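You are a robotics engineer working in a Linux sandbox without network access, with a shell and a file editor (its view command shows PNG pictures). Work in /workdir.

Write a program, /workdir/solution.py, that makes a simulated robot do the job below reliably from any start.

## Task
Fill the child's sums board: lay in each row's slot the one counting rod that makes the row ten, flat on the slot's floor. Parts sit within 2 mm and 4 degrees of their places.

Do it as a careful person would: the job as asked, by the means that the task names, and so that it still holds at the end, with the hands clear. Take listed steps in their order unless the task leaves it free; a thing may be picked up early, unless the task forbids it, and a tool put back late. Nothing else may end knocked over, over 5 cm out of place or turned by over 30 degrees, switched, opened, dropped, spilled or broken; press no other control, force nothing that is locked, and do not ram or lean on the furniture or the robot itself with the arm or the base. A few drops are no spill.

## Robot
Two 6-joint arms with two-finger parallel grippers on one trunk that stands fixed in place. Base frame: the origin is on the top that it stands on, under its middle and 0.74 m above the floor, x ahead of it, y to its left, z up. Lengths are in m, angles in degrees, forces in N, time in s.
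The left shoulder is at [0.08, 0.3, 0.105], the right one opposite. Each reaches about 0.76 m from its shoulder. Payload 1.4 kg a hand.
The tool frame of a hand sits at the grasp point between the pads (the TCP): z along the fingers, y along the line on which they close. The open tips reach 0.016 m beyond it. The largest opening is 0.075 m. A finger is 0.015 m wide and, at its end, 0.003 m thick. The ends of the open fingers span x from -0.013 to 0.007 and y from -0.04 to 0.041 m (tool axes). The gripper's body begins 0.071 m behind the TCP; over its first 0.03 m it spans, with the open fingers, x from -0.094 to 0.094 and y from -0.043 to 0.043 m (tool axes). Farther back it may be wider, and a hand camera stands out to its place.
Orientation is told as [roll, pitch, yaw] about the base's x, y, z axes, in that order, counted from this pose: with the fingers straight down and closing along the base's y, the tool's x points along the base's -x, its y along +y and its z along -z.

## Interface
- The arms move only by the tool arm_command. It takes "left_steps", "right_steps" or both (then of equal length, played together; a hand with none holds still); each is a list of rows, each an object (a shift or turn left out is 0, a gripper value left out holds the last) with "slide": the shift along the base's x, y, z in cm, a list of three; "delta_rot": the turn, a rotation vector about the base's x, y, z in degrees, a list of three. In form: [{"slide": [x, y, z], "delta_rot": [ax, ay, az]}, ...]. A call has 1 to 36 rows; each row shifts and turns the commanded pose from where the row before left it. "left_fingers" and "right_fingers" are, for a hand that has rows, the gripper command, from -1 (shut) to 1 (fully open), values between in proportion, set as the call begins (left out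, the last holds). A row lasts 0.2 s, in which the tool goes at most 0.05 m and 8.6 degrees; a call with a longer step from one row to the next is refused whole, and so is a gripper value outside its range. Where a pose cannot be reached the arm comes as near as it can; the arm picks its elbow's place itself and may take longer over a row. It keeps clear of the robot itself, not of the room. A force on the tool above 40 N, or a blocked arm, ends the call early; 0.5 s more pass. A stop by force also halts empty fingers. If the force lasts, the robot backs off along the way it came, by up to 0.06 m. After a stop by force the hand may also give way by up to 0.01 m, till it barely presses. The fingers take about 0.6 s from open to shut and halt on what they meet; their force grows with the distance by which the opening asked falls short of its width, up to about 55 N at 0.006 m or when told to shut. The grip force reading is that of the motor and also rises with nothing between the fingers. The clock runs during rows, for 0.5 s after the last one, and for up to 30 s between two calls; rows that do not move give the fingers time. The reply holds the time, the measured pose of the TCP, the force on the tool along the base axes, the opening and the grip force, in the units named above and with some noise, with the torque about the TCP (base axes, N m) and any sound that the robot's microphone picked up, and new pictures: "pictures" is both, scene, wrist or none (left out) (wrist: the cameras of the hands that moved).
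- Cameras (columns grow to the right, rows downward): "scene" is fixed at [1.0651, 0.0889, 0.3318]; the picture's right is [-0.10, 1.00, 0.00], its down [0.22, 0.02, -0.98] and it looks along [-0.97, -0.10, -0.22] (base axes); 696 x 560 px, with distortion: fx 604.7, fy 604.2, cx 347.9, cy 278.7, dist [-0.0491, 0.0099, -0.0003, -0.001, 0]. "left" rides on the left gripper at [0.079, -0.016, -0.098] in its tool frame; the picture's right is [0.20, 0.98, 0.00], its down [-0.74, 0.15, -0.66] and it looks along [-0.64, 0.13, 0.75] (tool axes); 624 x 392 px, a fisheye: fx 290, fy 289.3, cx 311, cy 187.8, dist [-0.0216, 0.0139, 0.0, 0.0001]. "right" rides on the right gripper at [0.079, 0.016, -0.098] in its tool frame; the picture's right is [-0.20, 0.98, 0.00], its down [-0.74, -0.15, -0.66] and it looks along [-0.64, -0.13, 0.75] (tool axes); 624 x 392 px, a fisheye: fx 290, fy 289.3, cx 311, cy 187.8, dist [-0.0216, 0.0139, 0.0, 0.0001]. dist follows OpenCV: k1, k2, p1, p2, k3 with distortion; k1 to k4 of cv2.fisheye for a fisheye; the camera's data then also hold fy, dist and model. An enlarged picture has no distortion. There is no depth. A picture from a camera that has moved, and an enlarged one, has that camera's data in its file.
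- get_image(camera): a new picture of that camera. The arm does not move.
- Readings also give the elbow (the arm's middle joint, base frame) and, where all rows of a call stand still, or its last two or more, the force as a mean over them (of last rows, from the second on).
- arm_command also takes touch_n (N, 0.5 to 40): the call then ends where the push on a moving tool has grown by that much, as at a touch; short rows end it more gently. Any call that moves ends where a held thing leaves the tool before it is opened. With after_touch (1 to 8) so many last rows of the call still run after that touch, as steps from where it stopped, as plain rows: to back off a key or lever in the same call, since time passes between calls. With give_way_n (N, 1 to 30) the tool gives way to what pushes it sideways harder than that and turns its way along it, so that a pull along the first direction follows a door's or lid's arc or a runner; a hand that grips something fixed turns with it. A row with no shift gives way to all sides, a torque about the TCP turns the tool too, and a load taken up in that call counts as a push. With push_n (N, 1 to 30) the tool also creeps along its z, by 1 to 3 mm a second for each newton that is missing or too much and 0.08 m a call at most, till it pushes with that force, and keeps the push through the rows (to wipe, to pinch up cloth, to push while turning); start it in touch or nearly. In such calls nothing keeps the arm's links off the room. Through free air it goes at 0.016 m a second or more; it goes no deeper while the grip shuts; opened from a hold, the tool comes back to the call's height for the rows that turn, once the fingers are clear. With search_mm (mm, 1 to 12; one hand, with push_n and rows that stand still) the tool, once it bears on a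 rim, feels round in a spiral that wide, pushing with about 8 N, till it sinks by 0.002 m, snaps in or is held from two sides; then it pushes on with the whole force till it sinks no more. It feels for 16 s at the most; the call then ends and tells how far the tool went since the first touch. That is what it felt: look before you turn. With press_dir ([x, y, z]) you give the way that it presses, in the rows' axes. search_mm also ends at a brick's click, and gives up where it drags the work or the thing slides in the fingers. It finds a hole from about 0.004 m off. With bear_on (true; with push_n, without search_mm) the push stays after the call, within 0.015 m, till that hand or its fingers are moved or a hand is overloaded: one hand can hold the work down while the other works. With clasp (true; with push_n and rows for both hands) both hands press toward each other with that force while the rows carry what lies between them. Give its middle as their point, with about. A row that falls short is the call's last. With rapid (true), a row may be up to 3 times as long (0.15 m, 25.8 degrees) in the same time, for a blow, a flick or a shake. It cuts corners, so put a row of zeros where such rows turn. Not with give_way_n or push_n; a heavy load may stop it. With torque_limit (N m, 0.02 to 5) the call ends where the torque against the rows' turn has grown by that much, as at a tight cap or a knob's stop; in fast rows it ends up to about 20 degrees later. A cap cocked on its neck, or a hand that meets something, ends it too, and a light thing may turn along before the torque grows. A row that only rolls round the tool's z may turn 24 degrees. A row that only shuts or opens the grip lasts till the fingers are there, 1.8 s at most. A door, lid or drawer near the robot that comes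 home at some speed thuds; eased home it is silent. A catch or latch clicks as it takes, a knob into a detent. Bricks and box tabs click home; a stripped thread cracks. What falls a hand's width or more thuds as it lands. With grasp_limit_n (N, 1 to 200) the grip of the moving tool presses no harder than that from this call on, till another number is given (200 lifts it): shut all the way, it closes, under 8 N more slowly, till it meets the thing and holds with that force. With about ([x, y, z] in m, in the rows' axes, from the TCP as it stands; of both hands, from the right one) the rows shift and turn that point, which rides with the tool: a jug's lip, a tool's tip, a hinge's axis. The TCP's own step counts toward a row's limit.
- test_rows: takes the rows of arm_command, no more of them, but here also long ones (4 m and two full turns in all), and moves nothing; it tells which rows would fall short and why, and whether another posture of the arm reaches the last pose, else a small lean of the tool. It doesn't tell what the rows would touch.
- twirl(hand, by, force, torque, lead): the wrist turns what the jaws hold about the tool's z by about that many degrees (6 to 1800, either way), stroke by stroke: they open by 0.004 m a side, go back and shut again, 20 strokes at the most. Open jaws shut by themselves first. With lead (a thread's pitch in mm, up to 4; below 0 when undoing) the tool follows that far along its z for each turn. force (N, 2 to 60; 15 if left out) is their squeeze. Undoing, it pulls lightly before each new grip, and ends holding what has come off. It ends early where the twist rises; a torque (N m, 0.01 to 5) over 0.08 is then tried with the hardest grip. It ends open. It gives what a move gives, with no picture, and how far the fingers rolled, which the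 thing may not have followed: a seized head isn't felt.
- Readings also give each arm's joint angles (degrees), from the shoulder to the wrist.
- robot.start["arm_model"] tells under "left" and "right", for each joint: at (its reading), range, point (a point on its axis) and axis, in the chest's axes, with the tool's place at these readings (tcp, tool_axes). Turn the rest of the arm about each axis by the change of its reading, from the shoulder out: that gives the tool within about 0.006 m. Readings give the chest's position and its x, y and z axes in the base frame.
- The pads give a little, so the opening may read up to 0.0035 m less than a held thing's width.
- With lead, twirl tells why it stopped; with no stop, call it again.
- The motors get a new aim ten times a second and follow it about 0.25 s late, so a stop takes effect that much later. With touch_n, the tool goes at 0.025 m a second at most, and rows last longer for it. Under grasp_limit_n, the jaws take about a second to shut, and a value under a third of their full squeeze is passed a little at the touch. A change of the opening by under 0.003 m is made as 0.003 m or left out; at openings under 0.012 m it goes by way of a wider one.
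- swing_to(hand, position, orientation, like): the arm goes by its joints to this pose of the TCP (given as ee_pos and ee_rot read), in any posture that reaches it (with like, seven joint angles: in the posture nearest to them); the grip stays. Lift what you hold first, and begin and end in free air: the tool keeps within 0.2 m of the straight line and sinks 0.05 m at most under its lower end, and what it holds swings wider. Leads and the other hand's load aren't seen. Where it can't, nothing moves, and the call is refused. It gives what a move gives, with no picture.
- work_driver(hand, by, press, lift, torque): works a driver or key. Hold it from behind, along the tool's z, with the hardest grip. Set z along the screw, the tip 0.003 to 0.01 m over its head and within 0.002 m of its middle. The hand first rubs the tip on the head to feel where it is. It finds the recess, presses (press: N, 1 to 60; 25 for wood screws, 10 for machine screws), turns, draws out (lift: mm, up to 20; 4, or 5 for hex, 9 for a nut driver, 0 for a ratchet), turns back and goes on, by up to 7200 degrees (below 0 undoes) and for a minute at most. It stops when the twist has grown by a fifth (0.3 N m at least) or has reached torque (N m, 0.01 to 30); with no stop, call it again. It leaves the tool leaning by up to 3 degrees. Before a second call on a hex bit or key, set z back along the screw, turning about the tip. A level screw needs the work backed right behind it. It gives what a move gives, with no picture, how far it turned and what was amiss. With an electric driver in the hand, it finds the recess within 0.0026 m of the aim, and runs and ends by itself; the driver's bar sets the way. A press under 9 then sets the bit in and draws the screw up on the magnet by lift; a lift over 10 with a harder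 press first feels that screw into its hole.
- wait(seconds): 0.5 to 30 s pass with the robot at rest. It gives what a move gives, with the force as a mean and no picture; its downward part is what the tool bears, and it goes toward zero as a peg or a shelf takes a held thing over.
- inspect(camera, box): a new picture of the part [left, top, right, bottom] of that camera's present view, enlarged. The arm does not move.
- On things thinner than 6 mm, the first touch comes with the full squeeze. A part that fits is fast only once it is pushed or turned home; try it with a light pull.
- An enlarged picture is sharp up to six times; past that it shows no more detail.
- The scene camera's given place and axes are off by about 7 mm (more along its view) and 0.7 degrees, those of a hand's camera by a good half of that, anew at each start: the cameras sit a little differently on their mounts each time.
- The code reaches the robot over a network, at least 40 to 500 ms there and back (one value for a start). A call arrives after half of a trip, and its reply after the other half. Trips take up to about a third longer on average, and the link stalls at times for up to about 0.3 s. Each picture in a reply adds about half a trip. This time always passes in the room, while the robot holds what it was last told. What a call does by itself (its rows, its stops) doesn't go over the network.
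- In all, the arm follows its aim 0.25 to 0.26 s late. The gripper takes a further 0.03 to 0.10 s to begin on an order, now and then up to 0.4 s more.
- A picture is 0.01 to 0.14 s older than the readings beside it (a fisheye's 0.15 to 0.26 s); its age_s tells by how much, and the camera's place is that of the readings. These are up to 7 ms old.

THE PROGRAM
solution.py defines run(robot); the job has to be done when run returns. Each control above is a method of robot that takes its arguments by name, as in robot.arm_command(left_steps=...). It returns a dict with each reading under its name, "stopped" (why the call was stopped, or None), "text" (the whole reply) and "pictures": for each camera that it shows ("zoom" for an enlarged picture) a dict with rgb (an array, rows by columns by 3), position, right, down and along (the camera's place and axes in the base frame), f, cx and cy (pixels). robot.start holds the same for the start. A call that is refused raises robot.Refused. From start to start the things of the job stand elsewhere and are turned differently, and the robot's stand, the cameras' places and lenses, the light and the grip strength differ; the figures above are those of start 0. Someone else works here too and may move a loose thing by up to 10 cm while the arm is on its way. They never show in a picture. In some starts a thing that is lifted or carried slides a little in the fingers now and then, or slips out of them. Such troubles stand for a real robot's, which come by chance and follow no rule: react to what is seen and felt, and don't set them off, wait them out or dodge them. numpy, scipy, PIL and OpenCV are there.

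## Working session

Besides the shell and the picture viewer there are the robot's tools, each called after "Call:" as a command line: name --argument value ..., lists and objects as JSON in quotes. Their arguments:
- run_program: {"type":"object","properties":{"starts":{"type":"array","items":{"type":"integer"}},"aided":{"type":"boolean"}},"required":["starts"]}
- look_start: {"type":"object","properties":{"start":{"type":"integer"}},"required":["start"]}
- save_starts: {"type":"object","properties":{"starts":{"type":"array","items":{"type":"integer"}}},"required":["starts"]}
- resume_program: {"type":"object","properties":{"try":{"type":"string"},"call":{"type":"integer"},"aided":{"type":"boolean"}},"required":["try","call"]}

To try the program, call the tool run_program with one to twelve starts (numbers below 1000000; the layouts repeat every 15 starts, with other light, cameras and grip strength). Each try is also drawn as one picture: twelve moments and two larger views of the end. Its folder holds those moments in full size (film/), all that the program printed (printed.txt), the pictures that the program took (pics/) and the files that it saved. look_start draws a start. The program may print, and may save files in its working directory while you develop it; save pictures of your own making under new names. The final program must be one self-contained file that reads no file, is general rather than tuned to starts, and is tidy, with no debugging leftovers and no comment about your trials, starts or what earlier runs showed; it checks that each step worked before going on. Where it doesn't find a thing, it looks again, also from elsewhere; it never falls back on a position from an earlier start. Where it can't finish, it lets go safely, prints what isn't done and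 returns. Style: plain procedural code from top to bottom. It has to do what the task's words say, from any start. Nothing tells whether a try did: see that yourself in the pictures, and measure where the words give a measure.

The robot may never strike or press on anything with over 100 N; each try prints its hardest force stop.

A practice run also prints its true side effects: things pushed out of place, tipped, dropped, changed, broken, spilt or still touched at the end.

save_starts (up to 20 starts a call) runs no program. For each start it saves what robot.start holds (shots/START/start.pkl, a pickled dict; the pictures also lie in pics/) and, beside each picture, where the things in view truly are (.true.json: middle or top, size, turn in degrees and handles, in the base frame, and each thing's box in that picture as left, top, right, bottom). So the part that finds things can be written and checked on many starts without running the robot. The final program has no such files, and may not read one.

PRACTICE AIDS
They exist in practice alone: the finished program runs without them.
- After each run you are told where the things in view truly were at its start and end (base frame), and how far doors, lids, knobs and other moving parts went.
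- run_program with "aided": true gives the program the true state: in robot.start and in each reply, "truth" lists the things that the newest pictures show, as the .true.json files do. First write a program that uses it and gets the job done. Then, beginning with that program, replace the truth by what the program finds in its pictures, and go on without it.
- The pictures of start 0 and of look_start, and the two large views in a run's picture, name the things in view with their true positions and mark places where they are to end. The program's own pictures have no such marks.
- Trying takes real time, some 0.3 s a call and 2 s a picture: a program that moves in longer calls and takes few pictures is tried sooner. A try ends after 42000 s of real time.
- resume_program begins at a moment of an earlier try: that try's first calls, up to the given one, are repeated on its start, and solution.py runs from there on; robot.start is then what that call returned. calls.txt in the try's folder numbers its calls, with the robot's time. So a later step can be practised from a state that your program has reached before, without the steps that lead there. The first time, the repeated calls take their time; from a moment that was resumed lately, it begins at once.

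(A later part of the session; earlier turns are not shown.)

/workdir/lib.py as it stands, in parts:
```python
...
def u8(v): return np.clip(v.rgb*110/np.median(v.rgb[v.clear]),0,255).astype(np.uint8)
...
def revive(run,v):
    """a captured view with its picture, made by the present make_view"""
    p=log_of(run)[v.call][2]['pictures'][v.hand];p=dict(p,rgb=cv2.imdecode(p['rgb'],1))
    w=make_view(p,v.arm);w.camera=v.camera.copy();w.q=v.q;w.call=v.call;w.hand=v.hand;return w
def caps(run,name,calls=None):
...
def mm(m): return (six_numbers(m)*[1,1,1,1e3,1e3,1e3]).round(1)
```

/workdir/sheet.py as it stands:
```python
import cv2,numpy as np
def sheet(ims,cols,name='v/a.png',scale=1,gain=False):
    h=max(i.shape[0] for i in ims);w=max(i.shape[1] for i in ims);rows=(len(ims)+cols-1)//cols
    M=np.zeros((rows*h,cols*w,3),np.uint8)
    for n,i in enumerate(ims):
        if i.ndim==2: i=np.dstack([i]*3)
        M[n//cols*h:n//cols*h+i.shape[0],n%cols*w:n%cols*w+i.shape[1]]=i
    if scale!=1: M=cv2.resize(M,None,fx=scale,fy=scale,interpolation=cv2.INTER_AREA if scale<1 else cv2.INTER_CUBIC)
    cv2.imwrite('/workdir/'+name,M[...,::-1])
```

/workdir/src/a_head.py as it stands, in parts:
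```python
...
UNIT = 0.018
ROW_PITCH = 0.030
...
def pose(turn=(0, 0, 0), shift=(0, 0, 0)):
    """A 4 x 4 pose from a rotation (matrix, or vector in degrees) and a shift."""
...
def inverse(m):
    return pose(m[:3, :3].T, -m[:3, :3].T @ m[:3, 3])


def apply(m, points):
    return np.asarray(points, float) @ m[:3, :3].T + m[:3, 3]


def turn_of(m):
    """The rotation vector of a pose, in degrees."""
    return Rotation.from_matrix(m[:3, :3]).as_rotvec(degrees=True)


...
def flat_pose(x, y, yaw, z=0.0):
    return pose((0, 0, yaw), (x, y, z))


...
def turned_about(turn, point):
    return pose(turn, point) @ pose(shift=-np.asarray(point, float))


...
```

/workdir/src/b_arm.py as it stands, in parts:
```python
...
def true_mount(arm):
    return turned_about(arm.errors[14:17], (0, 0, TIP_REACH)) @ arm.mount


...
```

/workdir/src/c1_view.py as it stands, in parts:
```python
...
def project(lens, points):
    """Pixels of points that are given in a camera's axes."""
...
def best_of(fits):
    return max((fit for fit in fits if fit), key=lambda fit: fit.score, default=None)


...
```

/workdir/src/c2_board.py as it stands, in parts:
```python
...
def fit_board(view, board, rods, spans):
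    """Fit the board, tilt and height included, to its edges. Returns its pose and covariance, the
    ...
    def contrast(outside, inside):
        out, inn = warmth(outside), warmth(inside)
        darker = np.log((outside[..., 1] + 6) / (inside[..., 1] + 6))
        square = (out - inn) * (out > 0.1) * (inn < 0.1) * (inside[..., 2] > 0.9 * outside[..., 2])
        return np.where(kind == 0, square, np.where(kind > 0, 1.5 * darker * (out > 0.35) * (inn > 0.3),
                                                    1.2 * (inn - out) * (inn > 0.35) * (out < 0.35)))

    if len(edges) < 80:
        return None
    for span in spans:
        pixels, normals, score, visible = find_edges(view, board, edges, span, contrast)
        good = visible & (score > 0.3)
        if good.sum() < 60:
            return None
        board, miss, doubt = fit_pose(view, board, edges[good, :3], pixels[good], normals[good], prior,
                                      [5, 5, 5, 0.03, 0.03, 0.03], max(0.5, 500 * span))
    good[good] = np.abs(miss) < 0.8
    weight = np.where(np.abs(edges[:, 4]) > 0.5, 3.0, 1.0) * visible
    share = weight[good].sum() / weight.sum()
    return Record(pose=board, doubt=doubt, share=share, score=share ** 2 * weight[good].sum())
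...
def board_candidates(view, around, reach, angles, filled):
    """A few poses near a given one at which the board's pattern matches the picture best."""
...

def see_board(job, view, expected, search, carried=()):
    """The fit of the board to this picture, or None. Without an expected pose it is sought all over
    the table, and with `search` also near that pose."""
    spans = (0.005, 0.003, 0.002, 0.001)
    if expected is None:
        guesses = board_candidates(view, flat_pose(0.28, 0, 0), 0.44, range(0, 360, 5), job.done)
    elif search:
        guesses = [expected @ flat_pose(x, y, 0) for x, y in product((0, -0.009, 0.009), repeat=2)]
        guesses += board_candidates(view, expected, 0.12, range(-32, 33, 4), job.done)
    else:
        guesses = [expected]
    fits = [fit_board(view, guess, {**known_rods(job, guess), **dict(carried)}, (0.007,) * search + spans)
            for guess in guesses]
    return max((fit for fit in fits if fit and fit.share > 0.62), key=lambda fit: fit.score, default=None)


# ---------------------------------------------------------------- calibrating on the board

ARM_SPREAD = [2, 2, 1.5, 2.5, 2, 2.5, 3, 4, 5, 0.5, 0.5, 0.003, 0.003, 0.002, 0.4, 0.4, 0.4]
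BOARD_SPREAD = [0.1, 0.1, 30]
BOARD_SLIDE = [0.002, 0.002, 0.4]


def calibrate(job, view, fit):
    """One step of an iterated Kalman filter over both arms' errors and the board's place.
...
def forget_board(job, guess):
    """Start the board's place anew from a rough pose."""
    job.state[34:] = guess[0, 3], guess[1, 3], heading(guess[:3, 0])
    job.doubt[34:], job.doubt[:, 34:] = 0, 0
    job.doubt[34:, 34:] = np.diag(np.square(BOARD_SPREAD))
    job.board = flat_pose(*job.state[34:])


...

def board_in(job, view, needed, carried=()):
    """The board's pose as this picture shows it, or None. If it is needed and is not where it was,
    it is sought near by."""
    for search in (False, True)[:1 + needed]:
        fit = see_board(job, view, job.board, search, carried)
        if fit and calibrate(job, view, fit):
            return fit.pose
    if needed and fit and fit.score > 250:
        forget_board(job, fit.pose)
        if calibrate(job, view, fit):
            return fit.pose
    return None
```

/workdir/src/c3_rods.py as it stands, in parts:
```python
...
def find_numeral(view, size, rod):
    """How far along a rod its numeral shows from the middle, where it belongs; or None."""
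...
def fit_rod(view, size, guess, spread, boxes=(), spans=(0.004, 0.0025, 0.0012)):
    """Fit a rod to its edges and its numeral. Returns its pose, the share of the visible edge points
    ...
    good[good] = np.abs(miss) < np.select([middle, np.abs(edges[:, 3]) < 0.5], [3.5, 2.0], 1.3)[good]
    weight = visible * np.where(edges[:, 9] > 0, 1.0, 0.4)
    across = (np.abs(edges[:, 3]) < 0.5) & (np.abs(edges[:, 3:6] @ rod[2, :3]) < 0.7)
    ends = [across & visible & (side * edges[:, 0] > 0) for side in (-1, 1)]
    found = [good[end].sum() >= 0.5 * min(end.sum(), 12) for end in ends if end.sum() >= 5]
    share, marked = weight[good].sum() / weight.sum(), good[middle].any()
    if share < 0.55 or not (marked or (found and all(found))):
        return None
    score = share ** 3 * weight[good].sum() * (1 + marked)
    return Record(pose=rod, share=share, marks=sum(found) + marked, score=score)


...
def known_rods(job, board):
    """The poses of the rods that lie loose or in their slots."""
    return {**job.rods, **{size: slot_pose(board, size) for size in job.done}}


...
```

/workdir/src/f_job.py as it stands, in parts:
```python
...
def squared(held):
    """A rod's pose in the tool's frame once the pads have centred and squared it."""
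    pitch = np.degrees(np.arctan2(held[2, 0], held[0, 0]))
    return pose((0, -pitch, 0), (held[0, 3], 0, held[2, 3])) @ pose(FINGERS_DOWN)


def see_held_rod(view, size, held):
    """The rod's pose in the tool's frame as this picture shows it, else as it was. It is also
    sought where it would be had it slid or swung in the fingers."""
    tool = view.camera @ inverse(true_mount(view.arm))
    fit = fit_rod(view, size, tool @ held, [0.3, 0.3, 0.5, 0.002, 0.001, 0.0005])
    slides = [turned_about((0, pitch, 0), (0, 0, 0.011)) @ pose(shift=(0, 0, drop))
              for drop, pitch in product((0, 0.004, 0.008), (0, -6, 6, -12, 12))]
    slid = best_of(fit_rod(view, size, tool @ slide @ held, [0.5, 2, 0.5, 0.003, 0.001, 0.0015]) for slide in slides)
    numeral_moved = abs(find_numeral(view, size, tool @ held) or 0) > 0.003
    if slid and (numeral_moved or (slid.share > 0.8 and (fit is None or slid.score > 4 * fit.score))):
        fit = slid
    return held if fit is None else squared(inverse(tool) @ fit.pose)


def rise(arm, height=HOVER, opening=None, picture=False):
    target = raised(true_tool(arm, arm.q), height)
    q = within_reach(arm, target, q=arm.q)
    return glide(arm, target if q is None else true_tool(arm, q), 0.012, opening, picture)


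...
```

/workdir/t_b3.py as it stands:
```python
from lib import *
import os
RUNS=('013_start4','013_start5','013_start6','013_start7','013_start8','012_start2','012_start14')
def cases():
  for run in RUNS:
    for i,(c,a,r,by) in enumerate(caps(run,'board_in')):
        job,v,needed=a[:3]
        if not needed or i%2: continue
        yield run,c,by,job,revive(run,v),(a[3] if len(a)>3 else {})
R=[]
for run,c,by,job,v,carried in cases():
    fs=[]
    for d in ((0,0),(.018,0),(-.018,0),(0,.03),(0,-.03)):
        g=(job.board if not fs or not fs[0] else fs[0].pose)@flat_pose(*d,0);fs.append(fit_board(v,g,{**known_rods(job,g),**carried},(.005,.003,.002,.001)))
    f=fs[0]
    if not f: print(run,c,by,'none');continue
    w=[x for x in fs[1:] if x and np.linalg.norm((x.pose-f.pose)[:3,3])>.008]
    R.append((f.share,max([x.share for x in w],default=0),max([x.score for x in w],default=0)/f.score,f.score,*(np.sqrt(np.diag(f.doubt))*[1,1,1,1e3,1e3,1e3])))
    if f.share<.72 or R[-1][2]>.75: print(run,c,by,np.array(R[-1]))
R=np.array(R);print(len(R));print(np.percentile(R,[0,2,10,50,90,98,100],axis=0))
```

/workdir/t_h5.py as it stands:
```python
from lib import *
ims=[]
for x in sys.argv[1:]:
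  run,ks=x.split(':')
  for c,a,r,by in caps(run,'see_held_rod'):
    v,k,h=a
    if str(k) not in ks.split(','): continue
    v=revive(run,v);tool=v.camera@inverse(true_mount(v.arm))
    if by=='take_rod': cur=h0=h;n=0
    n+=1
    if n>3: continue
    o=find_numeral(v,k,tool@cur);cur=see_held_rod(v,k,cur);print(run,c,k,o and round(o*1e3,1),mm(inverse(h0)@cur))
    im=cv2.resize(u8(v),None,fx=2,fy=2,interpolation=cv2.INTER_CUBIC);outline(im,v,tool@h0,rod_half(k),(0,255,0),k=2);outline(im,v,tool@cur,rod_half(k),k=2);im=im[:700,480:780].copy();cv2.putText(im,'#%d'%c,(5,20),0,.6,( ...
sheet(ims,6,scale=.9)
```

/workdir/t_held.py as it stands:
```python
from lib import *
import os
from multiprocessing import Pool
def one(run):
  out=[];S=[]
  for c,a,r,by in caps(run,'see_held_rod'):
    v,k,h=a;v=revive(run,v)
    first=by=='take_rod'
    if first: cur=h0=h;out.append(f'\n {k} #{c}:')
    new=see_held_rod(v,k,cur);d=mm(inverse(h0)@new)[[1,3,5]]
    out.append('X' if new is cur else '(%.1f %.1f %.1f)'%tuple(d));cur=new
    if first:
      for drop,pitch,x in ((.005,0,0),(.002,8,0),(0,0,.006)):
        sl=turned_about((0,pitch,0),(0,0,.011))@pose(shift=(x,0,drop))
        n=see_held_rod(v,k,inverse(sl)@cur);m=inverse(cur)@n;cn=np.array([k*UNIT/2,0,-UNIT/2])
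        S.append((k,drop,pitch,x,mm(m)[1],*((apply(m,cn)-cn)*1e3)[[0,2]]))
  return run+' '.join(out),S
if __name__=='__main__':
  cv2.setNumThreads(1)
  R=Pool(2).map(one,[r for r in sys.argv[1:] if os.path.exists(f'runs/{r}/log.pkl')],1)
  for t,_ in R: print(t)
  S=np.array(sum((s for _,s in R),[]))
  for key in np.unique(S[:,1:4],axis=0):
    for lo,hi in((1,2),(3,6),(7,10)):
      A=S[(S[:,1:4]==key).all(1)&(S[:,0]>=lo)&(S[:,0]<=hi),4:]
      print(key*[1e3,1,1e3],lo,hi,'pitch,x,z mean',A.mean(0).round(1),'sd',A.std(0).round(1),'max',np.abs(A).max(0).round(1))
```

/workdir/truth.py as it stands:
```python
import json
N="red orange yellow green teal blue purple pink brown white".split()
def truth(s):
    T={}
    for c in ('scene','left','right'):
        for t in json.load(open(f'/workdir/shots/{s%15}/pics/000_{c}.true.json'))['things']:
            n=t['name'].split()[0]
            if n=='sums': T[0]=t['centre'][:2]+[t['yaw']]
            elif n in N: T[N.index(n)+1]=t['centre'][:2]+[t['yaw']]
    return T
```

View /workdir/v/a.png

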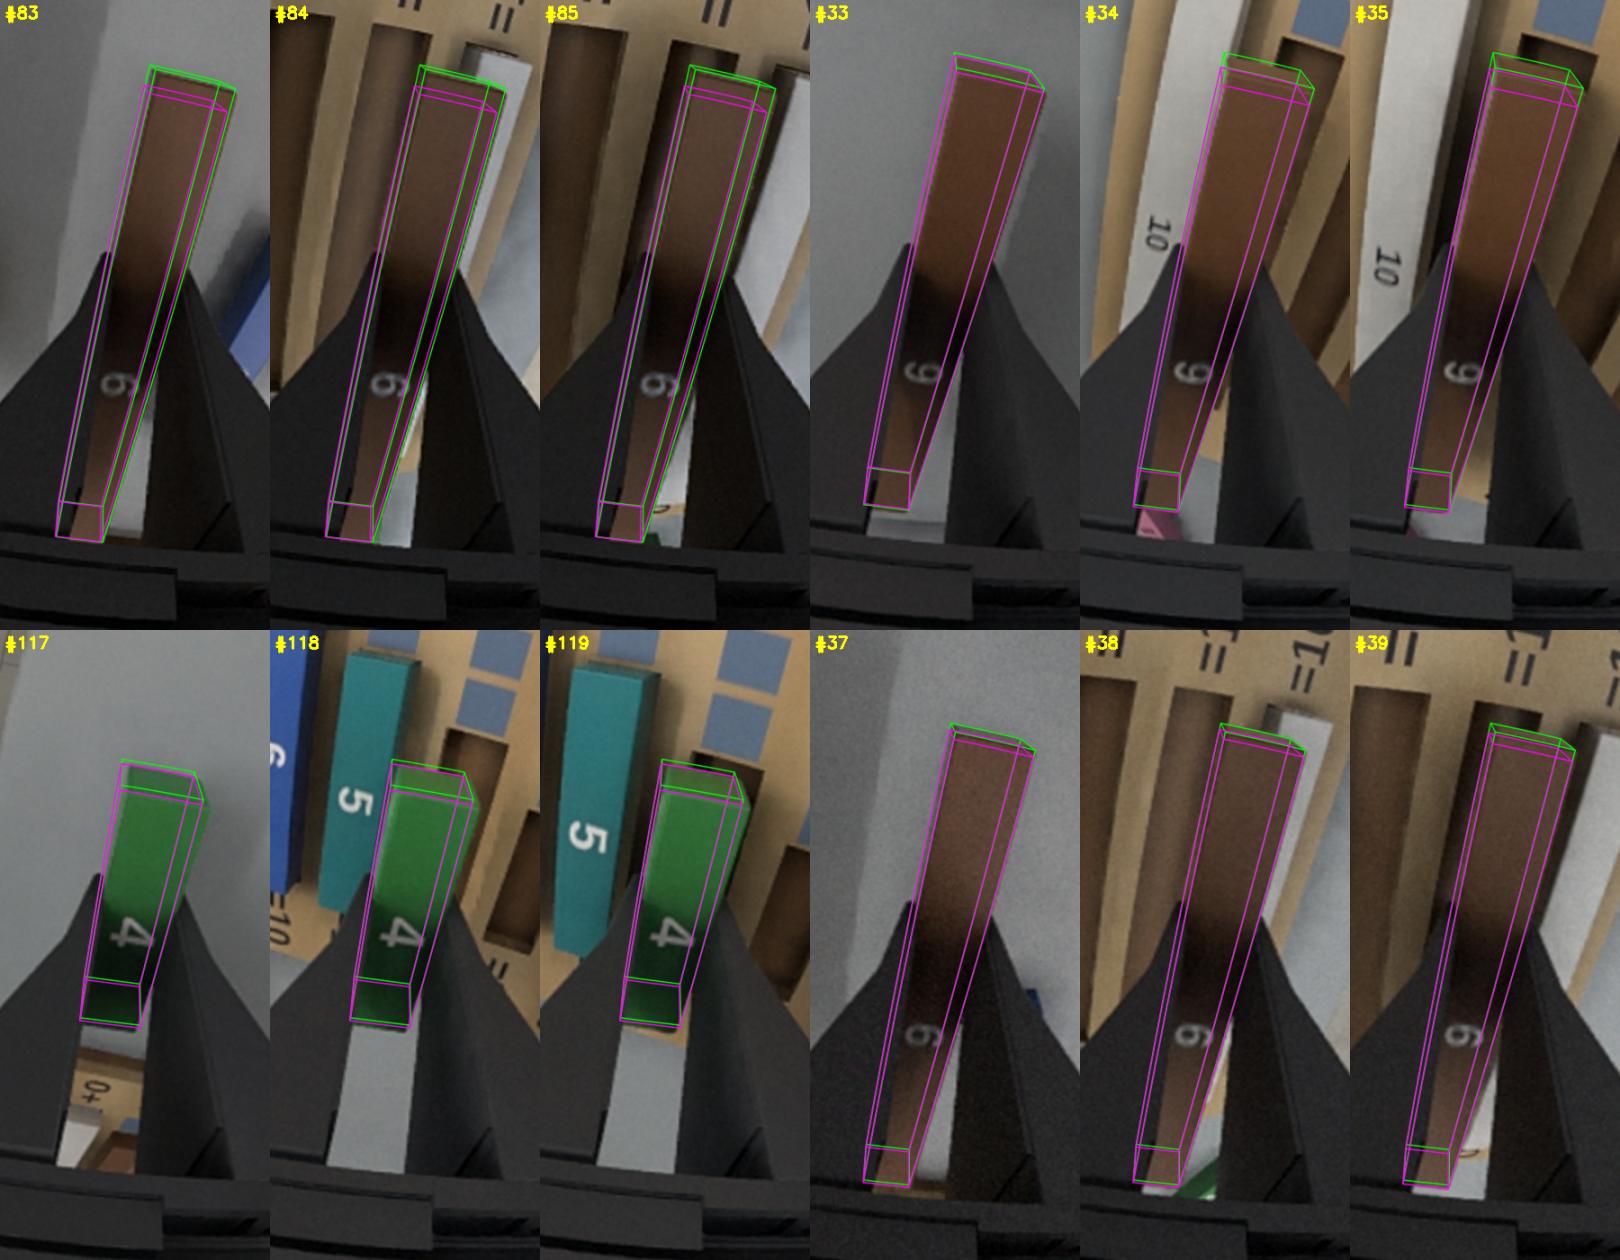

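```bash
cd /workdir && python - <<'E'
p='src/f_job.py';s=open(p).read()
a=s.index('def see_held_rod(');b=s.index('def rise(')
s=s[:a]+'''def see_held_rod(view, size, held):
    """The rod's pose in the tool's frame: as it was, unless this picture shows that it has slid or
    swung in the fingers."""
    tool = view.camera @ inverse(true_mount(view.arm))
    kept = fit_rod(view, size, tool @ held, [0.3, 0.3, 0.5, 0.002, 0.001, 0.001])
    slides = [turned_about((0, pitch, 0), (0, 0, 0.011)) @ pose(shift=(0, 0, drop))
              for drop, pitch in product((-0.002, 0.002, 0.006), (0, -6, 6, -12, 12))]
    slid = best_of(fit_rod(view, size, tool @ slide @ held, [0.5, 2, 0.5, 0.003, 0.001, 0.0015]) for slide in slides)
    numeral_moved = not -0.0045 < (find_numeral(view, size, tool @ held) or 0) < 0.002
    if slid and (numeral_moved or (slid.share > 0.8 and slid.marks > 1 and (not kept or slid.score > 4 * kept.score))):
        return squared(inverse(tool) @ slid.pose)
    return held


'''+s[b:]
open(p,'w').write(s)
p='src/c3_rods.py';s=open(p).read()
s=s.replace("score = share ** 3 * weight[good].sum() * (1 + marked)","score = share ** 3 * weight[good].sum() * (1 + marked) * 1.5 ** sum(found)")
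open(p,'w').write(s)
E
sed -i "s/out.append('X' if new is cur/out.append('.' if new is cur/; s/out.append(f'\\\\n {k} #{c}:')/out.append(f' | {k} #{c}:')/" t_held.py
export OMP_NUM_THREADS=1 OPENBLAS_NUM_THREADS=1; time python t_held.py 013_start5 013_start6 013_start7 012_start2
```

```text
013_start5 | 10 #55: . . (-0.3 -2.5 -5.1) . . . . .  | 9 #83: . (-0.5 -0.8 2.4) .  | 8 #96: . . .  | 7 #109: . . . .  | 6 #123: . . .  | 5 #136: . . .  | 4 #151: . . . .  | 3 #166: . . . . .  | 2 #181: . . .  | 1 #196: . . .
013_start6 | 10 #23: . . . . . . .  | 9 #42: . . . . .  | 8 #57: . . . .  | 7 #72: . . .  | 6 #86: . . . .  | 5 #101: . . .  | 4 #114: . . . . .  | 3 #130: . . .  | 2 #143: . . .  | 1 #157: . . .
013_start7 | 10 #19: . . . . . .  | 9 #37: . . (-1.0 0.3 3.1) . . . .  | 8 #54: . . . .  | 7 #69: . . .  | 6 #83: . . .  | 5 #96: . . .  | 4 #110: . . . . .  | 3 #126: . . .  | 2 #139: . . .  | 1 #153: . . (-0.0 -2.7 -5.6)
012_start2 | 10 #18: . . . .  | 9 #33: . . (-0.6 -0.0 2.7)  | 8 #47: . . . .  | 7 #62: . . . . . (-6.0 -0.9 0.8) . . . . . . (-5.3 -1.1 3.2)  | 6 #88: . . .  | 5 #103: . . . .  | 4 #117: . . .  | 3 #130: . . .  | 2 #143: . . . .  | 1 #158: . . . . .
[0. 0. 6.] 1 2 pitch,x,z mean [-1.6 -0.6  0.1] sd [4.  1.4 1.5] max [12.3  2.4  2.3]
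[0. 0. 6.] 3 6 pitch,x,z mean [-0.5 -0.4  1.2] sd [1.2 1.5 1.9] max [5.1 5.8 4.8]
[0. 0. 6.] 7 10 pitch,x,z mean [-0.2 -1.6  1.1] sd [0.3 2.5 1.2] max [0.7 6.  3. ]
[2. 8. 0.] 1 2 pitch,x,z mean [ 4.  -1.2  0.8] sd [4.4 0.7 0.7] max [8.  1.9 1.6]
[2. 8. 0.] 3 6 pitch,x,z mean [ 5.2 -1.6 -2.3] sd [3.7 0.9 2.5] max [8.  2.8 5.1]
[2. 8. 0.] 7 10 pitch,x,z mean [ 1.9 -0.8 -0.9] sd [3.6 1.1 2.2] max [8.  2.8 5.5]
[5. 0. 0.] 1 2 pitch,x,z mean [-1.6 -0.2  0.7] sd [4.  1.5 1.7] max [12.3  2.6  3.1]
[5. 0. 0.] 3 6 pitch,x,z mean [-0.  -0.   1.7] sd [0.4 0.6 2.3] max [0.9 1.2 5. ]
[5. 0. 0.] 7 10 pitch,x,z mean [-0.1 -0.2  2.4] sd [0.3 0.6 2.2] max [0.8 1.4 5. ]
real	0m45.386s
user	1m26.982s
sys	0m0.823s
```

```bash
cd /workdir && python - <<'E'
p='src/f_job.py';s=open(p).read()
s=s.replace('''    numeral_moved = not -0.0045 < (find_numeral(view, size, tool @ held) or 0) < 0.002
    if slid and (numeral_moved or (slid.share > 0.8 and slid.marks > 1 and (not kept or slid.score > 4 * kept.score))):
        return squared(inverse(tool) @ slid.pose)
    return held
''','''    if slid is None:
        return held
    numeral_moved = not -0.0045 < (find_numeral(view, size, tool @ held) or 0) < 0.002
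    swung = (abs(turn_of(inverse(tool @ held) @ slid.pose)[1]) > 2 + 15 / size
             and slid.share > 0.75 and (kept is None or slid.score > 3 * kept.score))
    return squared(inverse(tool) @ slid.pose) if numeral_moved or swung else held
''')
open(p,'w').write(s)
E
export OMP_NUM_THREADS=1 OPENBLAS_NUM_THREADS=1; time python t_held.py 013_start5 013_start6 013_start7 012_start2; grep -n -A22 "ROD 7" runs/012_start2/notes.txt | cut -c1-170
```

```text
013_start5 | 10 #55: . . (-0.3 -2.5 -5.1) . . . . .  | 9 #83: . . .  | 8 #96: . . .  | 7 #109: . . . .  | 6 #123: . . .  | 5 #136: . . .  | 4 #151: . . . .  | 3 #166: . . . . .  | 2 #181: . . .  | 1 #196: . . .
013_start6 | 10 #23: . . . . . . .  | 9 #42: . . . . .  | 8 #57: . . . .  | 7 #72: . . .  | 6 #86: . . . .  | 5 #101: . . .  | 4 #114: . . . . .  | 3 #130: . . .  | 2 #143: . . .  | 1 #157: . . .
013_start7 | 10 #19: . . . . . .  | 9 #37: . . . . . . .  | 8 #54: . . . .  | 7 #69: . . .  | 6 #83: . . .  | 5 #96: . . .  | 4 #110: . . . . .  | 3 #126: . . .  | 2 #139: . . .  | 1 #153: . . (-0.0 -2.7 -5.6)
012_start2 | 10 #18: . . . .  | 9 #33: . . .  | 8 #47: . . . .  | 7 #62: . . . . . (-6.0 -0.9 0.8) . . . . . . .  | 6 #88: . . .  | 5 #103: . . . .  | 4 #117: . . .  | 3 #130: . . .  | 2 #143: . . . .  | 1 #158: . . . . .
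[0. 0. 6.] 1 2 pitch,x,z mean [-1.6 -0.6  0.1] sd [4.  1.4 1.5] max [12.3  2.4  2.3]
[0. 0. 6.] 3 6 pitch,x,z mean [-0.5 -0.4  1.2] sd [1.2 1.5 1.9] max [5.1 5.8 4.8]
[0. 0. 6.] 7 10 pitch,x,z mean [-0.2 -1.6  1.1] sd [0.3 2.5 1.2] max [0.7 6.  3. ]
[2. 8. 0.] 1 2 pitch,x,z mean [ 6.5 -1.6  0.8] sd [4.  0.8 0.7] max [8.  2.6 1.6]
[2. 8. 0.] 3 6 pitch,x,z mean [ 2.6 -1.2 -1.1] sd [3.3 0.9 2.3] max [8.  2.8 5.1]
[2. 8. 0.] 7 10 pitch,x,z mean [ 2.  -0.9 -1.1] sd [3.7 1.2 2.5] max [8.  3.6 5.7]
[5. 0. 0.] 1 2 pitch,x,z mean [-1.6 -0.1  1.7] sd [4.  1.3 2.4] max [12.3  2.6  5. ]
[5. 0. 0.] 3 6 pitch,x,z mean [-0.   0.1  2. ] sd [0.4 0.7 2.4] max [0.9 1.4 5. ]
[5. 0. 0.] 7 10 pitch,x,z mean [-0.1 -0.2  2.4] sd [0.3 0.6 2.2] max [0.8 1.4 5. ]
22:ROD 7 #56 t 0 ('left', 2.9, 'turn', 180, 'pitch', 24, 'roll', 0, 'reach', 55, 'open', 32, (180, -1))
23- took 7 #62 (17.0, [-0.0, 0.1, -0.1, -0.3, -0.2, -0.1])
24-  glide #64 near [-3.6, -5.8, 6.1] far [-4.9, 13.3] rp [15.2, 3.3] TRUE [-1, -1, 20] 8 18 15
25-  held #64 [-0.0, -12.0, 0.2, 1.6, 0.3, -6.3]
26-  glide #65 near [-2.5, -6.6, 5.0] far [-5.8, 11.3] rp [15.0, 2.9] TRUE [-2, -3, 26] 1 37 22
27-  held #65 [-0.0, -6.2, 0.1, 0.7, 0.2, -5.0]
28-  glide #66 near [-3.3, -6.1, 5.4] far [-4.9, 12.8] rp [14.9, 3.5] TRUE [-2, 0, 32] 0 49 26
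29-  held #66 [-0.0, -7.1, 0.1, -0.8, 0.1, -1.2]
30-  glide #67 near [-3.2, -5.3, 7.0] far [-4.3, 13.3] rp [15.3, 2.9] TRUE [2, 2, 33] -3 56 32
31-  held #67 [-0.1, -13.2, 0.0, 0.7, 0.0, -8.4]
32-  glide #68 near [1.0, -3.9, 10.6] far [-4.6, 15.7] rp [15.2, 2.3] TRUE [11, 3, 43] -4 76 43
33-  glide #69 near [1.0, -5.0, 11.2] far [-5.4, 16.1] rp [15.3, 2.2] TRUE [11, 3, 43] -4 76 43
34-  !! line_up failed #69
35-  held #71 [0.0, 5.9, -0.2, -2.2, -0.3, -1.1]
36-  glide #72 near [-3.8, -6.3, 4.8] far [-5.4, 12.2] rp [15.1, 3.4] TRUE [5, 4, 40] -4 69 39
37-  held #72 [-0.0, -6.1, -0.0, 1.3, -0.0, -1.3]
38-  glide #73 near [-1.8, -4.2, 7.9] far [-3.7, 14.5] rp [14.9, 3.0] TRUE [10, 5, 44] -4 77 44
39-  glide #74 near [-2.0, -4.7, 8.4] far [-4.4, 15.2] rp [15.1, 3.1] TRUE [10, 5, 44] -4 77 44
40-  held #74 [-0.0, -6.2, 0.1, 1.8, -0.0, -1.8]
41-  glide #75 near [1.8, -3.6, 11.5] far [-4.9, 16.8] rp [15.3, 2.3] TRUE [14, 5, 47] -4 84 49
42-  glide #76 near [0.9, -4.4, 11.0] far [-4.7, 16.5] rp [15.3, 2.5] TRUE [12, 4, 46] -4 82 47
43-  held #76 [-0.0, -0.6, -0.0, -1.1, -0.2, -3.1]
44-  bear #78 near [-4.9, -3.8, -6.8] far [-1.6, -4.3] rp [0.6, 1.2]
real	0m42.483s
user	1m21.889s
sys	0m0.598s
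```

```bash
cd /workdir && sed -i 's/if n>3: continue/if n>6: continue/' t_h5.py && python t_h5.py 013_start7:1 012_start2:7,1
```

```text
013_start7 153 1 0.7 [0. 0. 0. 0. 0. 0.]
013_start7 154 1 1.6 [0. 0. 0. 0. 0. 0.]
013_start7 155 1 2.3 [ 0.  -0.   0.  -2.7  0.  -5.6]
012_start2 62 7 -1.1 [0. 0. 0. 0. 0. 0.]
012_start2 63 7 -1.1 [0. 0. 0. 0. 0. 0.]
012_start2 64 7 -1.1 [0. 0. 0. 0. 0. 0.]
012_start2 65 7 -1.2 [0. 0. 0. 0. 0. 0.]
012_start2 66 7 -1.2 [0. 0. 0. 0. 0. 0.]
012_start2 67 7 -1.2 [ 0.  -6.   0.  -0.9  0.   0.8]
012_start2 158 1 -0.1 [0. 0. 0. 0. 0. 0.]
012_start2 159 1 -0.0 [0. 0. 0. 0. 0. 0.]
012_start2 160 1 -0.1 [0. 0. 0. 0. 0. 0.]
012_start2 161 1 0.0 [0. 0. 0. 0. 0. 0.]
012_start2 162 1 -0.0 [0. 0. 0. 0. 0. 0.]
```

View /workdir/v/a.png

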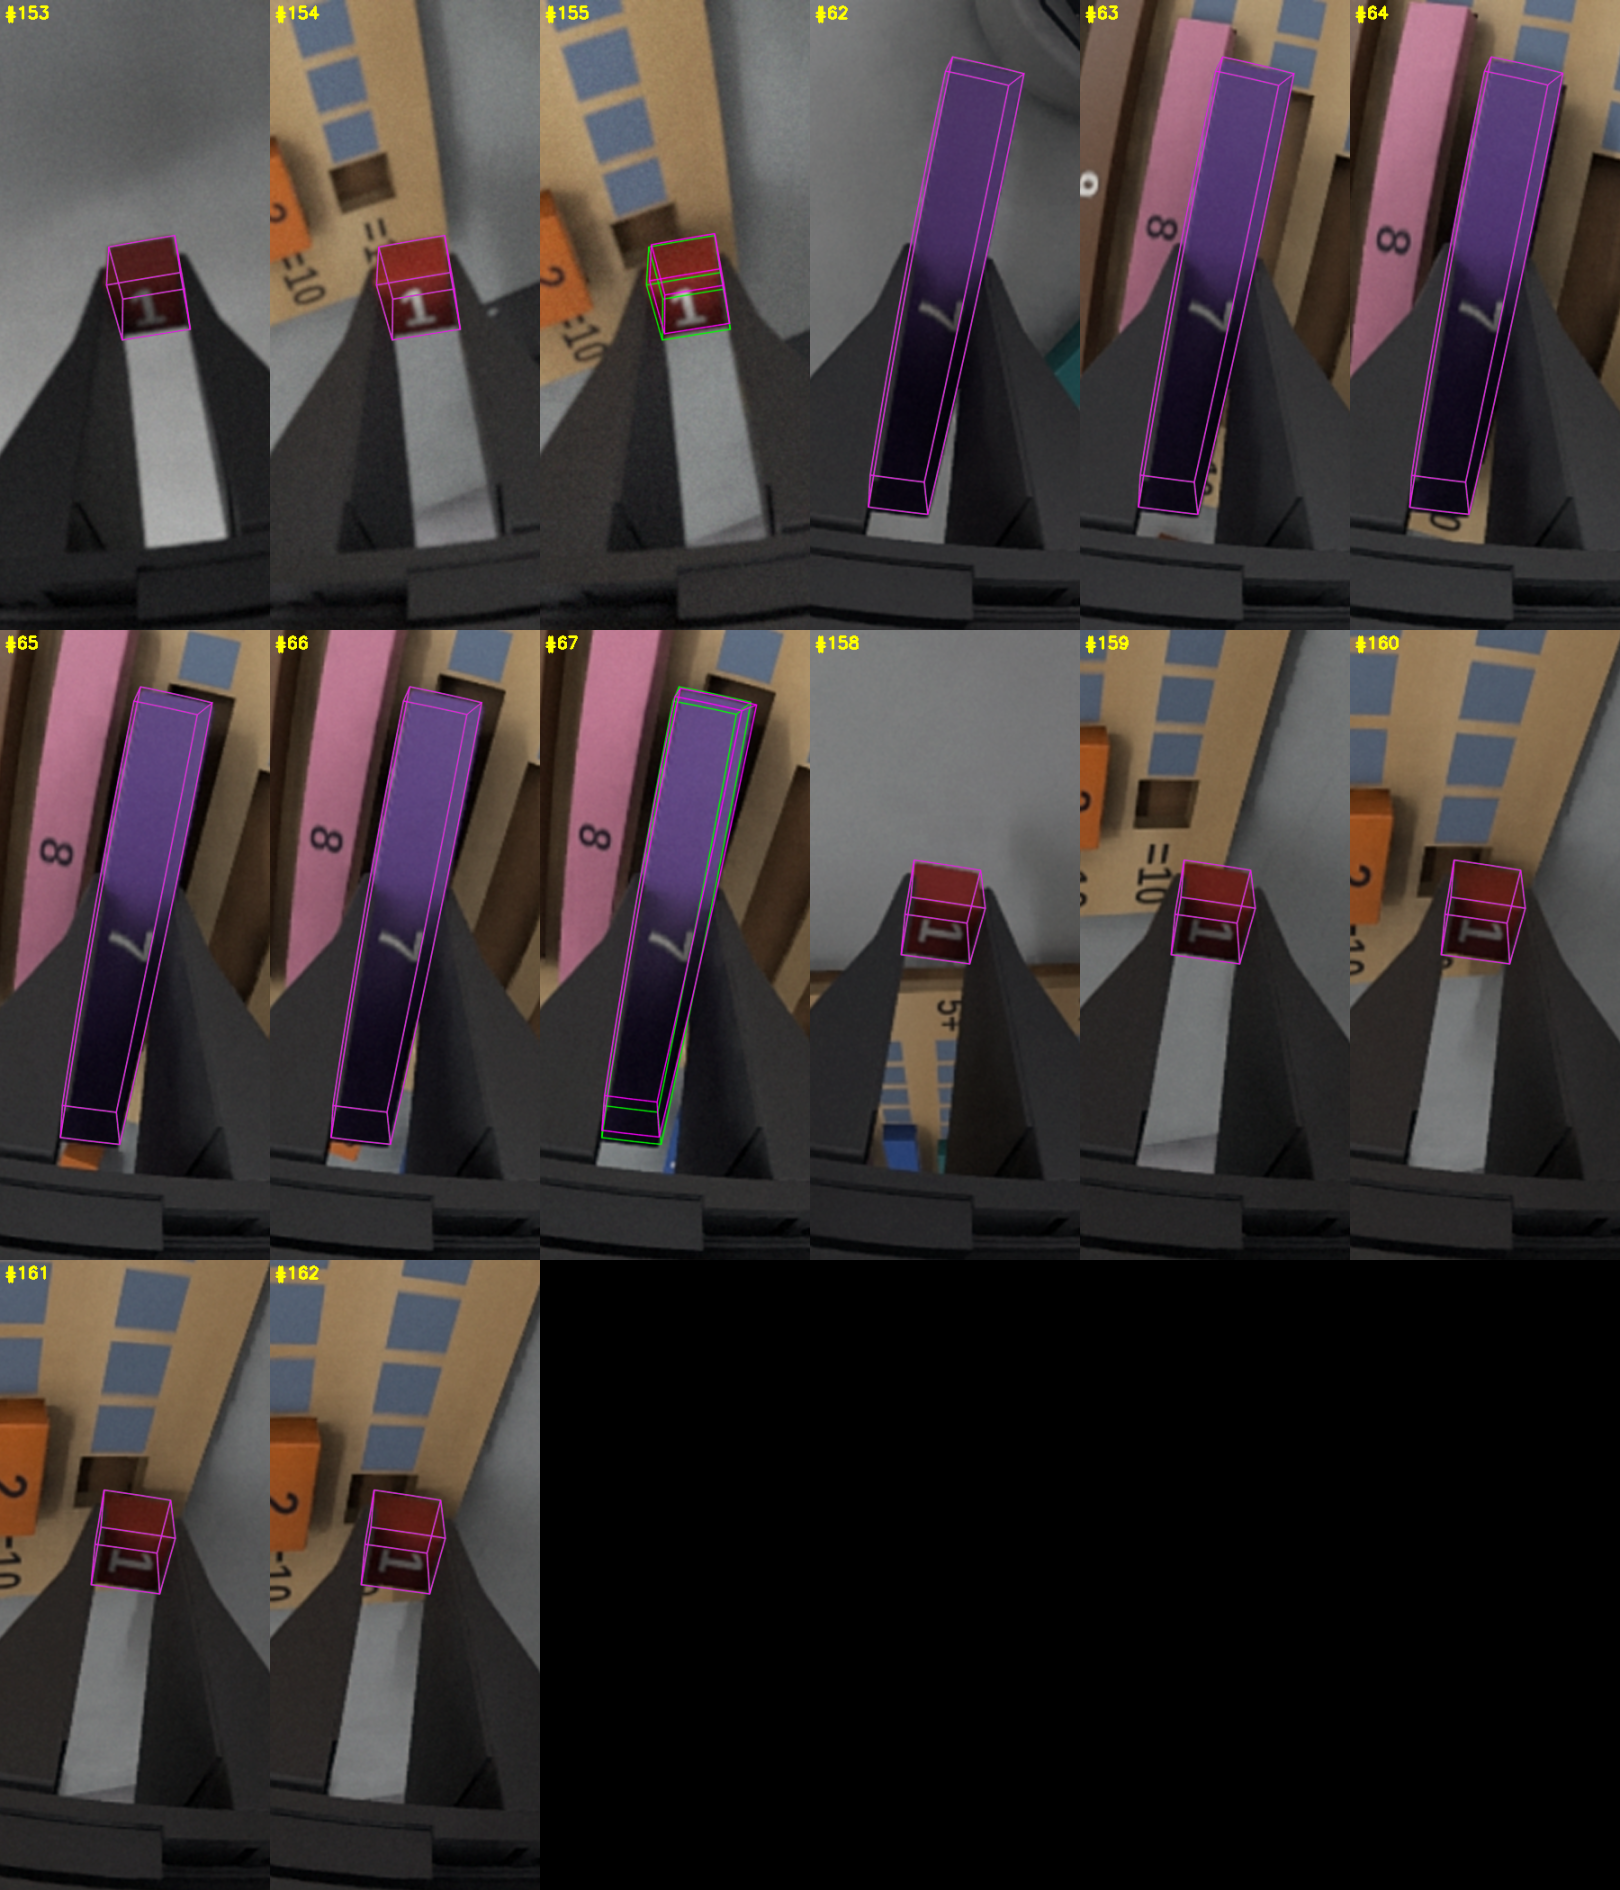

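```bash
cd /workdir && python - <<'E'
p='src/f_job.py';s=open(p).read()
s=s.replace("or 0) < 0.002\n","or 0) < 0.003\n")
s=s.replace('''    swung = (abs(turn_of(inverse(tool @ held) @ slid.pose)[1]) > 2 + 15 / size
             and slid.share > 0.75 and (kept is None or slid.score > 3 * kept.score))
''','''    swung = (abs(turn_of(inverse(tool @ held) @ slid.pose)[1]) > 2 + 15 / size and slid.share > 0.75
             and (kept is None or (slid.score > 3 * kept.score and slid.marks >= kept.marks)))
''')
open(p,'w').write(s)

p='src/c2_board.py';s=open(p).read()
s=s.replace('''        square = (out - inn) * (out > 0.1) * (inn < 0.1) * (inside[..., 2] > 0.9 * outside[..., 2])
        return np.where(kind == 0, square, np.where(kind > 0, 1.5 * darker * (out > 0.35) * (inn > 0.3),
                                                    1.2 * (inn - out) * (inn > 0.35) * (out < 0.35)))
''','''        square = (out - inn) * (out > 0.05) * (inn < 0.12) * (inside[..., 2] > 0.9 * outside[..., 2])
        slot, rim = darker * (out > 0.18) * (inn > 0.25), (inn - out) * (inn > 0.2) * (out < 0.25)
        return np.select([kind == 0, kind > 0], [square, slot], rim)
''')
s=s.replace("good = visible & (score > 0.3)","good = visible & (score > 0.18)")
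open(p,'w').write(s)
E
sed -i "s/^RUNS=.*/RUNS=('013_start5','013_start6','013_start7','012_start2')/" t_b3.py t_l3.py t_b4.py
export OMP_NUM_THREADS=1 OPENBLAS_NUM_THREADS=1; (python t_held.py 013_start7 012_start2 | head -2) & time python t_b3.py; wait
```

```text
85
[[   0.84    0.55    0.2   179.54    0.06    0.09    0.06    0.09    0.06    0.1 ]
 [   0.86    0.59    0.21  200.95    0.06    0.1     0.06    0.1     0.06    0.11]
 [   0.91    0.62    0.26  367.45    0.07    0.11    0.06    0.13    0.06    0.12]
 [   0.96    0.73    0.42  714.95    0.11    0.13    0.08    0.17    0.09    0.2 ]
 [   0.99    0.86    0.65 1097.07    0.19    0.26    0.14    0.35    0.18    0.56]
 [   1.      0.93    0.68 1229.03    0.29    0.44    0.2     0.48    0.21    0.77]
 [   1.      0.99    0.7  1320.42    0.33    0.57    0.21    0.49    0.22    0.84]]
013_start7 | 10 #19: . . . . . .  | 9 #37: . . . . . . .  | 8 #54: . . . .  | 7 #69: . . .  | 6 #83: . . .  | 5 #96: . . .  | 4 #110: . . . . .  | 3 #126: . . .  | 2 #139: . . .  | 1 #153: . . .
012_start2 | 10 #18: . . . .  | 9 #33: . . .  | 8 #47: . . . .  | 7 #62: . . . . . (-6.0 -0.9 0.8) . . . . . . .  | 6 #88: . . .  | 5 #103: . . . .  | 4 #117: . . .  | 3 #130: . . .  | 2 #143: . . . .  | 1 #158: . . . . .
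real	0m17.513s
user	0m10.651s
sys	0m0.295s
```

```bash
cd /workdir && python - <<'E'
p='src/c3_rods.py';s=open(p).read()
s=s.replace("return Record(pose=rod, share=share, marks=sum(found) + marked, score=score)","return Record(pose=rod, share=share, marks=sum(found) + marked, whole=all(found), score=score)")
open(p,'w').write(s)
p='src/f_job.py';s=open(p).read()
s=s.replace('''> 2 + 15 / size and slid.share > 0.75
             and (kept is None or (slid.score > 3 * kept.score and slid.marks >= kept.marks)))''','''> 2 + 15 / size
             and slid.share > 0.75 and slid.whole and (kept is None or slid.score > 3 * kept.score))''')
open(p,'w').write(s)

p='src/c2_board.py';s=open(p).read()
a=s.index('def see_board(');b=s.index('# ---------------------------------------------------------------- calibrating')
s=s[:a]+'''def see_board(job, view, expected, search, carried=()):
    """The fit of the board to this picture, or None. Without an expected pose it is sought all over
    the table, and with `search` also near that pose. Its pattern repeats, so the best fit is also
    held against those that lie one square or one row off."""
    def best_from(guesses):
        spans = (0.007,) * search + (0.005, 0.003, 0.002, 0.001)
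        return best_of(fit_board(view, guess, {**known_rods(job, guess), **dict(carried)}, spans) for guess in guesses)

    if expected is None:
        fit = best_from(board_candidates(view, flat_pose(0.28, 0, 0), 0.44, range(0, 360, 5), job.done))
    elif search:
        fit = best_from([expected @ flat_pose(x, y, 0) for x, y in product((0, -0.009, 0.009), repeat=2)]
                        + board_candidates(view, expected, 0.12, range(-32, 33, 4), job.done))
    else:
        fit = best_from([expected])
    if fit:
        steps = ((1, 0), (-1, 0), (0, 1), (0, -1), (1, 1), (-1, -1))
        fit = best_of([fit, best_from(fit.pose @ flat_pose(x * UNIT, y * ROW_PITCH, 0) for x, y in steps)])
    return fit if fit and fit.share > (0.6 if search else 0.78) else None


'''+s[b:]
a=s.index('def board_in(')
s=s[:a]+'''def board_in(job, view, needed, carried=()):
    """The board's pose as this picture shows it, or None. If it is needed and is not where it was,
    it is sought near by."""
    for search in (False, True)[:1 + needed]:
        fit = see_board(job, view, job.board, search, carried)
        if fit and calibrate(job, view, fit):
            return fit.pose
    if needed and fit and fit.score > 250:
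        forget_board(job, fit.pose)
        for _ in range(3):
            if calibrate(job, view, fit):
                return fit.pose
            own = np.repeat([arm is view.arm for arm in job.arms], 17)
            job.doubt[:34, :34] += np.diag(np.square(ARM_SPREAD * 2) * own / 10)
    return None


'''
open(p,'w').write(s)
E
cat > t_b5.py <<'E'
from lib import *
import copy
from multiprocessing import Pool
def one(run):
    out=[];T=0
    for i,(c,a,r,by) in enumerate(caps(run,'board_in')):
        job,v,needed=a[:3];w=revive(run,v);w.arm=v.live
        t=time.process_time();n=board_in(job,w,*a[2:]);T+=time.process_time()-t
        if (r is None)!=(n is None): out.append(f'#{c} {by} old {r is not None} new {n is not None}')
        elif r is not None and np.linalg.norm((r-n)[:3,3])>.0015: out.append(f'#{c} {by} {mm(inverse(r)@n)}')
    return run,i,round(T),out
if __name__=='__main__':
  cv2.setNumThreads(1)
  for r in Pool(2).map(one,sys.argv[1:],1): print(r)
E
export OMP_NUM_THREADS=1 OPENBLAS_NUM_THREADS=1; python t_held.py 013_start7 012_start2; time python t_b5.py 013_start5 013_start6 013_start7 012_start2
```

```text
013_start7 | 10 #19: . . . . . .  | 9 #37: . . . . . . .  | 8 #54: . . . .  | 7 #69: . . .  | 6 #83: . . .  | 5 #96: . . .  | 4 #110: . . . . .  | 3 #126: . . .  | 2 #139: . . .  | 1 #153: . . .
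012_start2 | 10 #18: . . . .  | 9 #33: . . .  | 8 #47: . . . .  | 7 #62: . . . . . (-6.0 -0.9 0.8) . . . . . . .  | 6 #88: . . .  | 5 #103: . . . .  | 4 #117: . . .  | 3 #130: . . .  | 2 #143: . . . .  | 1 #158: . . . . .
[0. 0. 6.] 1 2 pitch,x,z mean [0.  0.2 0.7] sd [0.3 1.3 1.7] max [0.5 1.9 2.3]
[0. 0. 6.] 3 6 pitch,x,z mean [-0.8  0.   1.6] sd [1.7 0.8 1.9] max [5.1 1.2 4.8]
[0. 0. 6.] 7 10 pitch,x,z mean [-0.2 -2.3  0.4] sd [0.2 2.9 1. ] max [0.5 6.  2.2]
[2. 8. 0.] 1 2 pitch,x,z mean [ 5.  -1.3  1. ] sd [5.2 0.9 0.6] max [8.  1.9 1.6]
[2. 8. 0.] 3 6 pitch,x,z mean [ 0.7 -0.9 -0.6] sd [1.6 0.9 2.8] max [3.3 2.8 5.1]
[2. 8. 0.] 7 10 pitch,x,z mean [ 0.9 -0.6 -0.6] sd [3.1 1.4 2.4] max [8.  3.6 5.7]
[5. 0. 0.] 1 2 pitch,x,z mean [0.  0.3 2.8] sd [0.1 1.4 2.6] max [0.1 2.6 5. ]
[5. 0. 0.] 3 6 pitch,x,z mean [0.  0.1 3.8] sd [0.2 0.5 2.1] max [0.5 1.2 5. ]
[5. 0. 0.] 7 10 pitch,x,z mean [-0.2 -0.4  2.6] sd [0.3 0.7 2.4] max [0.7 2.  5. ]
('013_start5', 71, 7, [])
('013_start6', 54, 6, ['#18 others_moved [ 0.7  0.8  0.9 10.8  3.1 -4.4]', '#53 others_moved [-0.3  0.3  0.5  2.  -1.9  1.6]'])
('013_start7', 53, 6, ['#15 others_moved [ 0.6  0.3  0.4  7.2  1.8 -2.9]', '#50 others_moved old False new True', '#106 others_moved old True new False'])
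('012_start2', 59, 6, [])
real	0m15.348s
user	0m27.985s
sys	0m0.191s
```

```bash
cd /workdir && cat > t_b6.py <<'E'
from lib import *
import lib
ims=[]
for x in sys.argv[1:]:
  run,cs=x.split(':')
  for c,a,r,by in caps(run,'board_in',[int(c) for c in cs.split(',')]):
    job,v,needed=a[:3];w=revive(run,v);w.arm=v.live
    old=[(aa[2],rr) for _,aa,rr,_ in caps(run,'calibrate',[c])]
    keep=[];fe=lib.find_edges
    f=see_board(job,w,job.board,False,*a[3:])
    def s(*x): o=fe(*x);keep.append((x,o));return o
    g=f.pose if f else job.board
    lib.find_edges=s;f2=fit_board(w,g,{**known_rods(job,g),**dict(*a[3:])},(.002,.001) if f else (.005,.003,.002,.001));lib.find_edges=fe
    d=lambda f:f and (mm(inverse(job.board)@f.pose),round(float(f.share),2),round(f.score),(np.sqrt(np.diag(f.doubt))*[1,1,1,1e3,1e3,1e3]).round(1))
    print(run,c,by,'\n old',[d(o) for o,_ in old],'\n new',d(f or f2))
    z=1.3;im=cv2.resize(u8(w),None,fx=z,fy=z,interpolation=cv2.INTER_CUBIC)
    if f2:
      e=keep[-1][0][2];px,n,sc,vis=keep[-1][1];P=project(w.lens,apply(inverse(w.camera)@f2.pose,e[:,:3]));miss=((P-px)*n).sum(1)
      for p,m,s_,vi in zip(P,miss,sc,vis): cv2.circle(im,tuple(np.round((p+.5)*z-.5).astype(int).tolist()),1,(0,0,255) if not vi else (255,255,0) if s_<=.18 else (0,255,0) if abs(m)<.8 else (255,0,0),-1)
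    ims.append(im)
sheet(ims,2)
E
python t_b6.py 013_start6:18,53 013_start7:15,106
```

```text
013_start6 18 others_moved 
 old [(array([ 0.3, -0.7, -0.6, -1.1,  1. , -1.2]), 0.87, 128, array([ 2.2,  1.4,  1.6, 20.5,  6.7, 10.8]))] 
 new (array([ 1. ,  0.1,  0.4,  9.7,  4. , -5.6]), 0.88, 120, array([ 2.4,  1.7,  1.8, 21.2,  7.2, 11.6]))
013_start6 53 others_moved 
 old [(array([ 0.6, -0.3, -0.6, -3.4,  2.7, -2.1]), 0.63, 84, array([1. , 0.9, 1.6, 7.8, 7.5, 6.3]))] 
 new (array([ 0.3,  0. , -0.1, -1.4,  0.7, -0.4]), 0.94, 274, array([0.6, 0.4, 0.7, 4.8, 4.4, 3.7]))
013_start7 15 others_moved 
 old [(array([ 0.4, -0.3,  0. ,  1.2,  2.2, -0.3]), 0.79, 168, array([ 1.1,  0.7,  0.8, 11.4,  3.1,  5. ]))] 
 new (array([ 1. , -0. ,  0.4,  8.5,  4. , -3.1]), 0.83, 190, array([ 1.3,  0.8,  0.9, 12.7,  3.5,  5.7]))
013_start7 106 others_moved 
 old [(array([-0.2,  0. ,  0.1,  0.5, -1.5,  0.4]), 0.68, 79, array([0.5, 0.3, 0.5, 1.7, 1. , 0.9]))] 
 new (array([-0.3,  0. ,  0.1,  0.4, -1.5,  0.4]), 0.77, 118, array([0.4, 0.3, 0.4, 1.7, 0.9, 0.8]))
```

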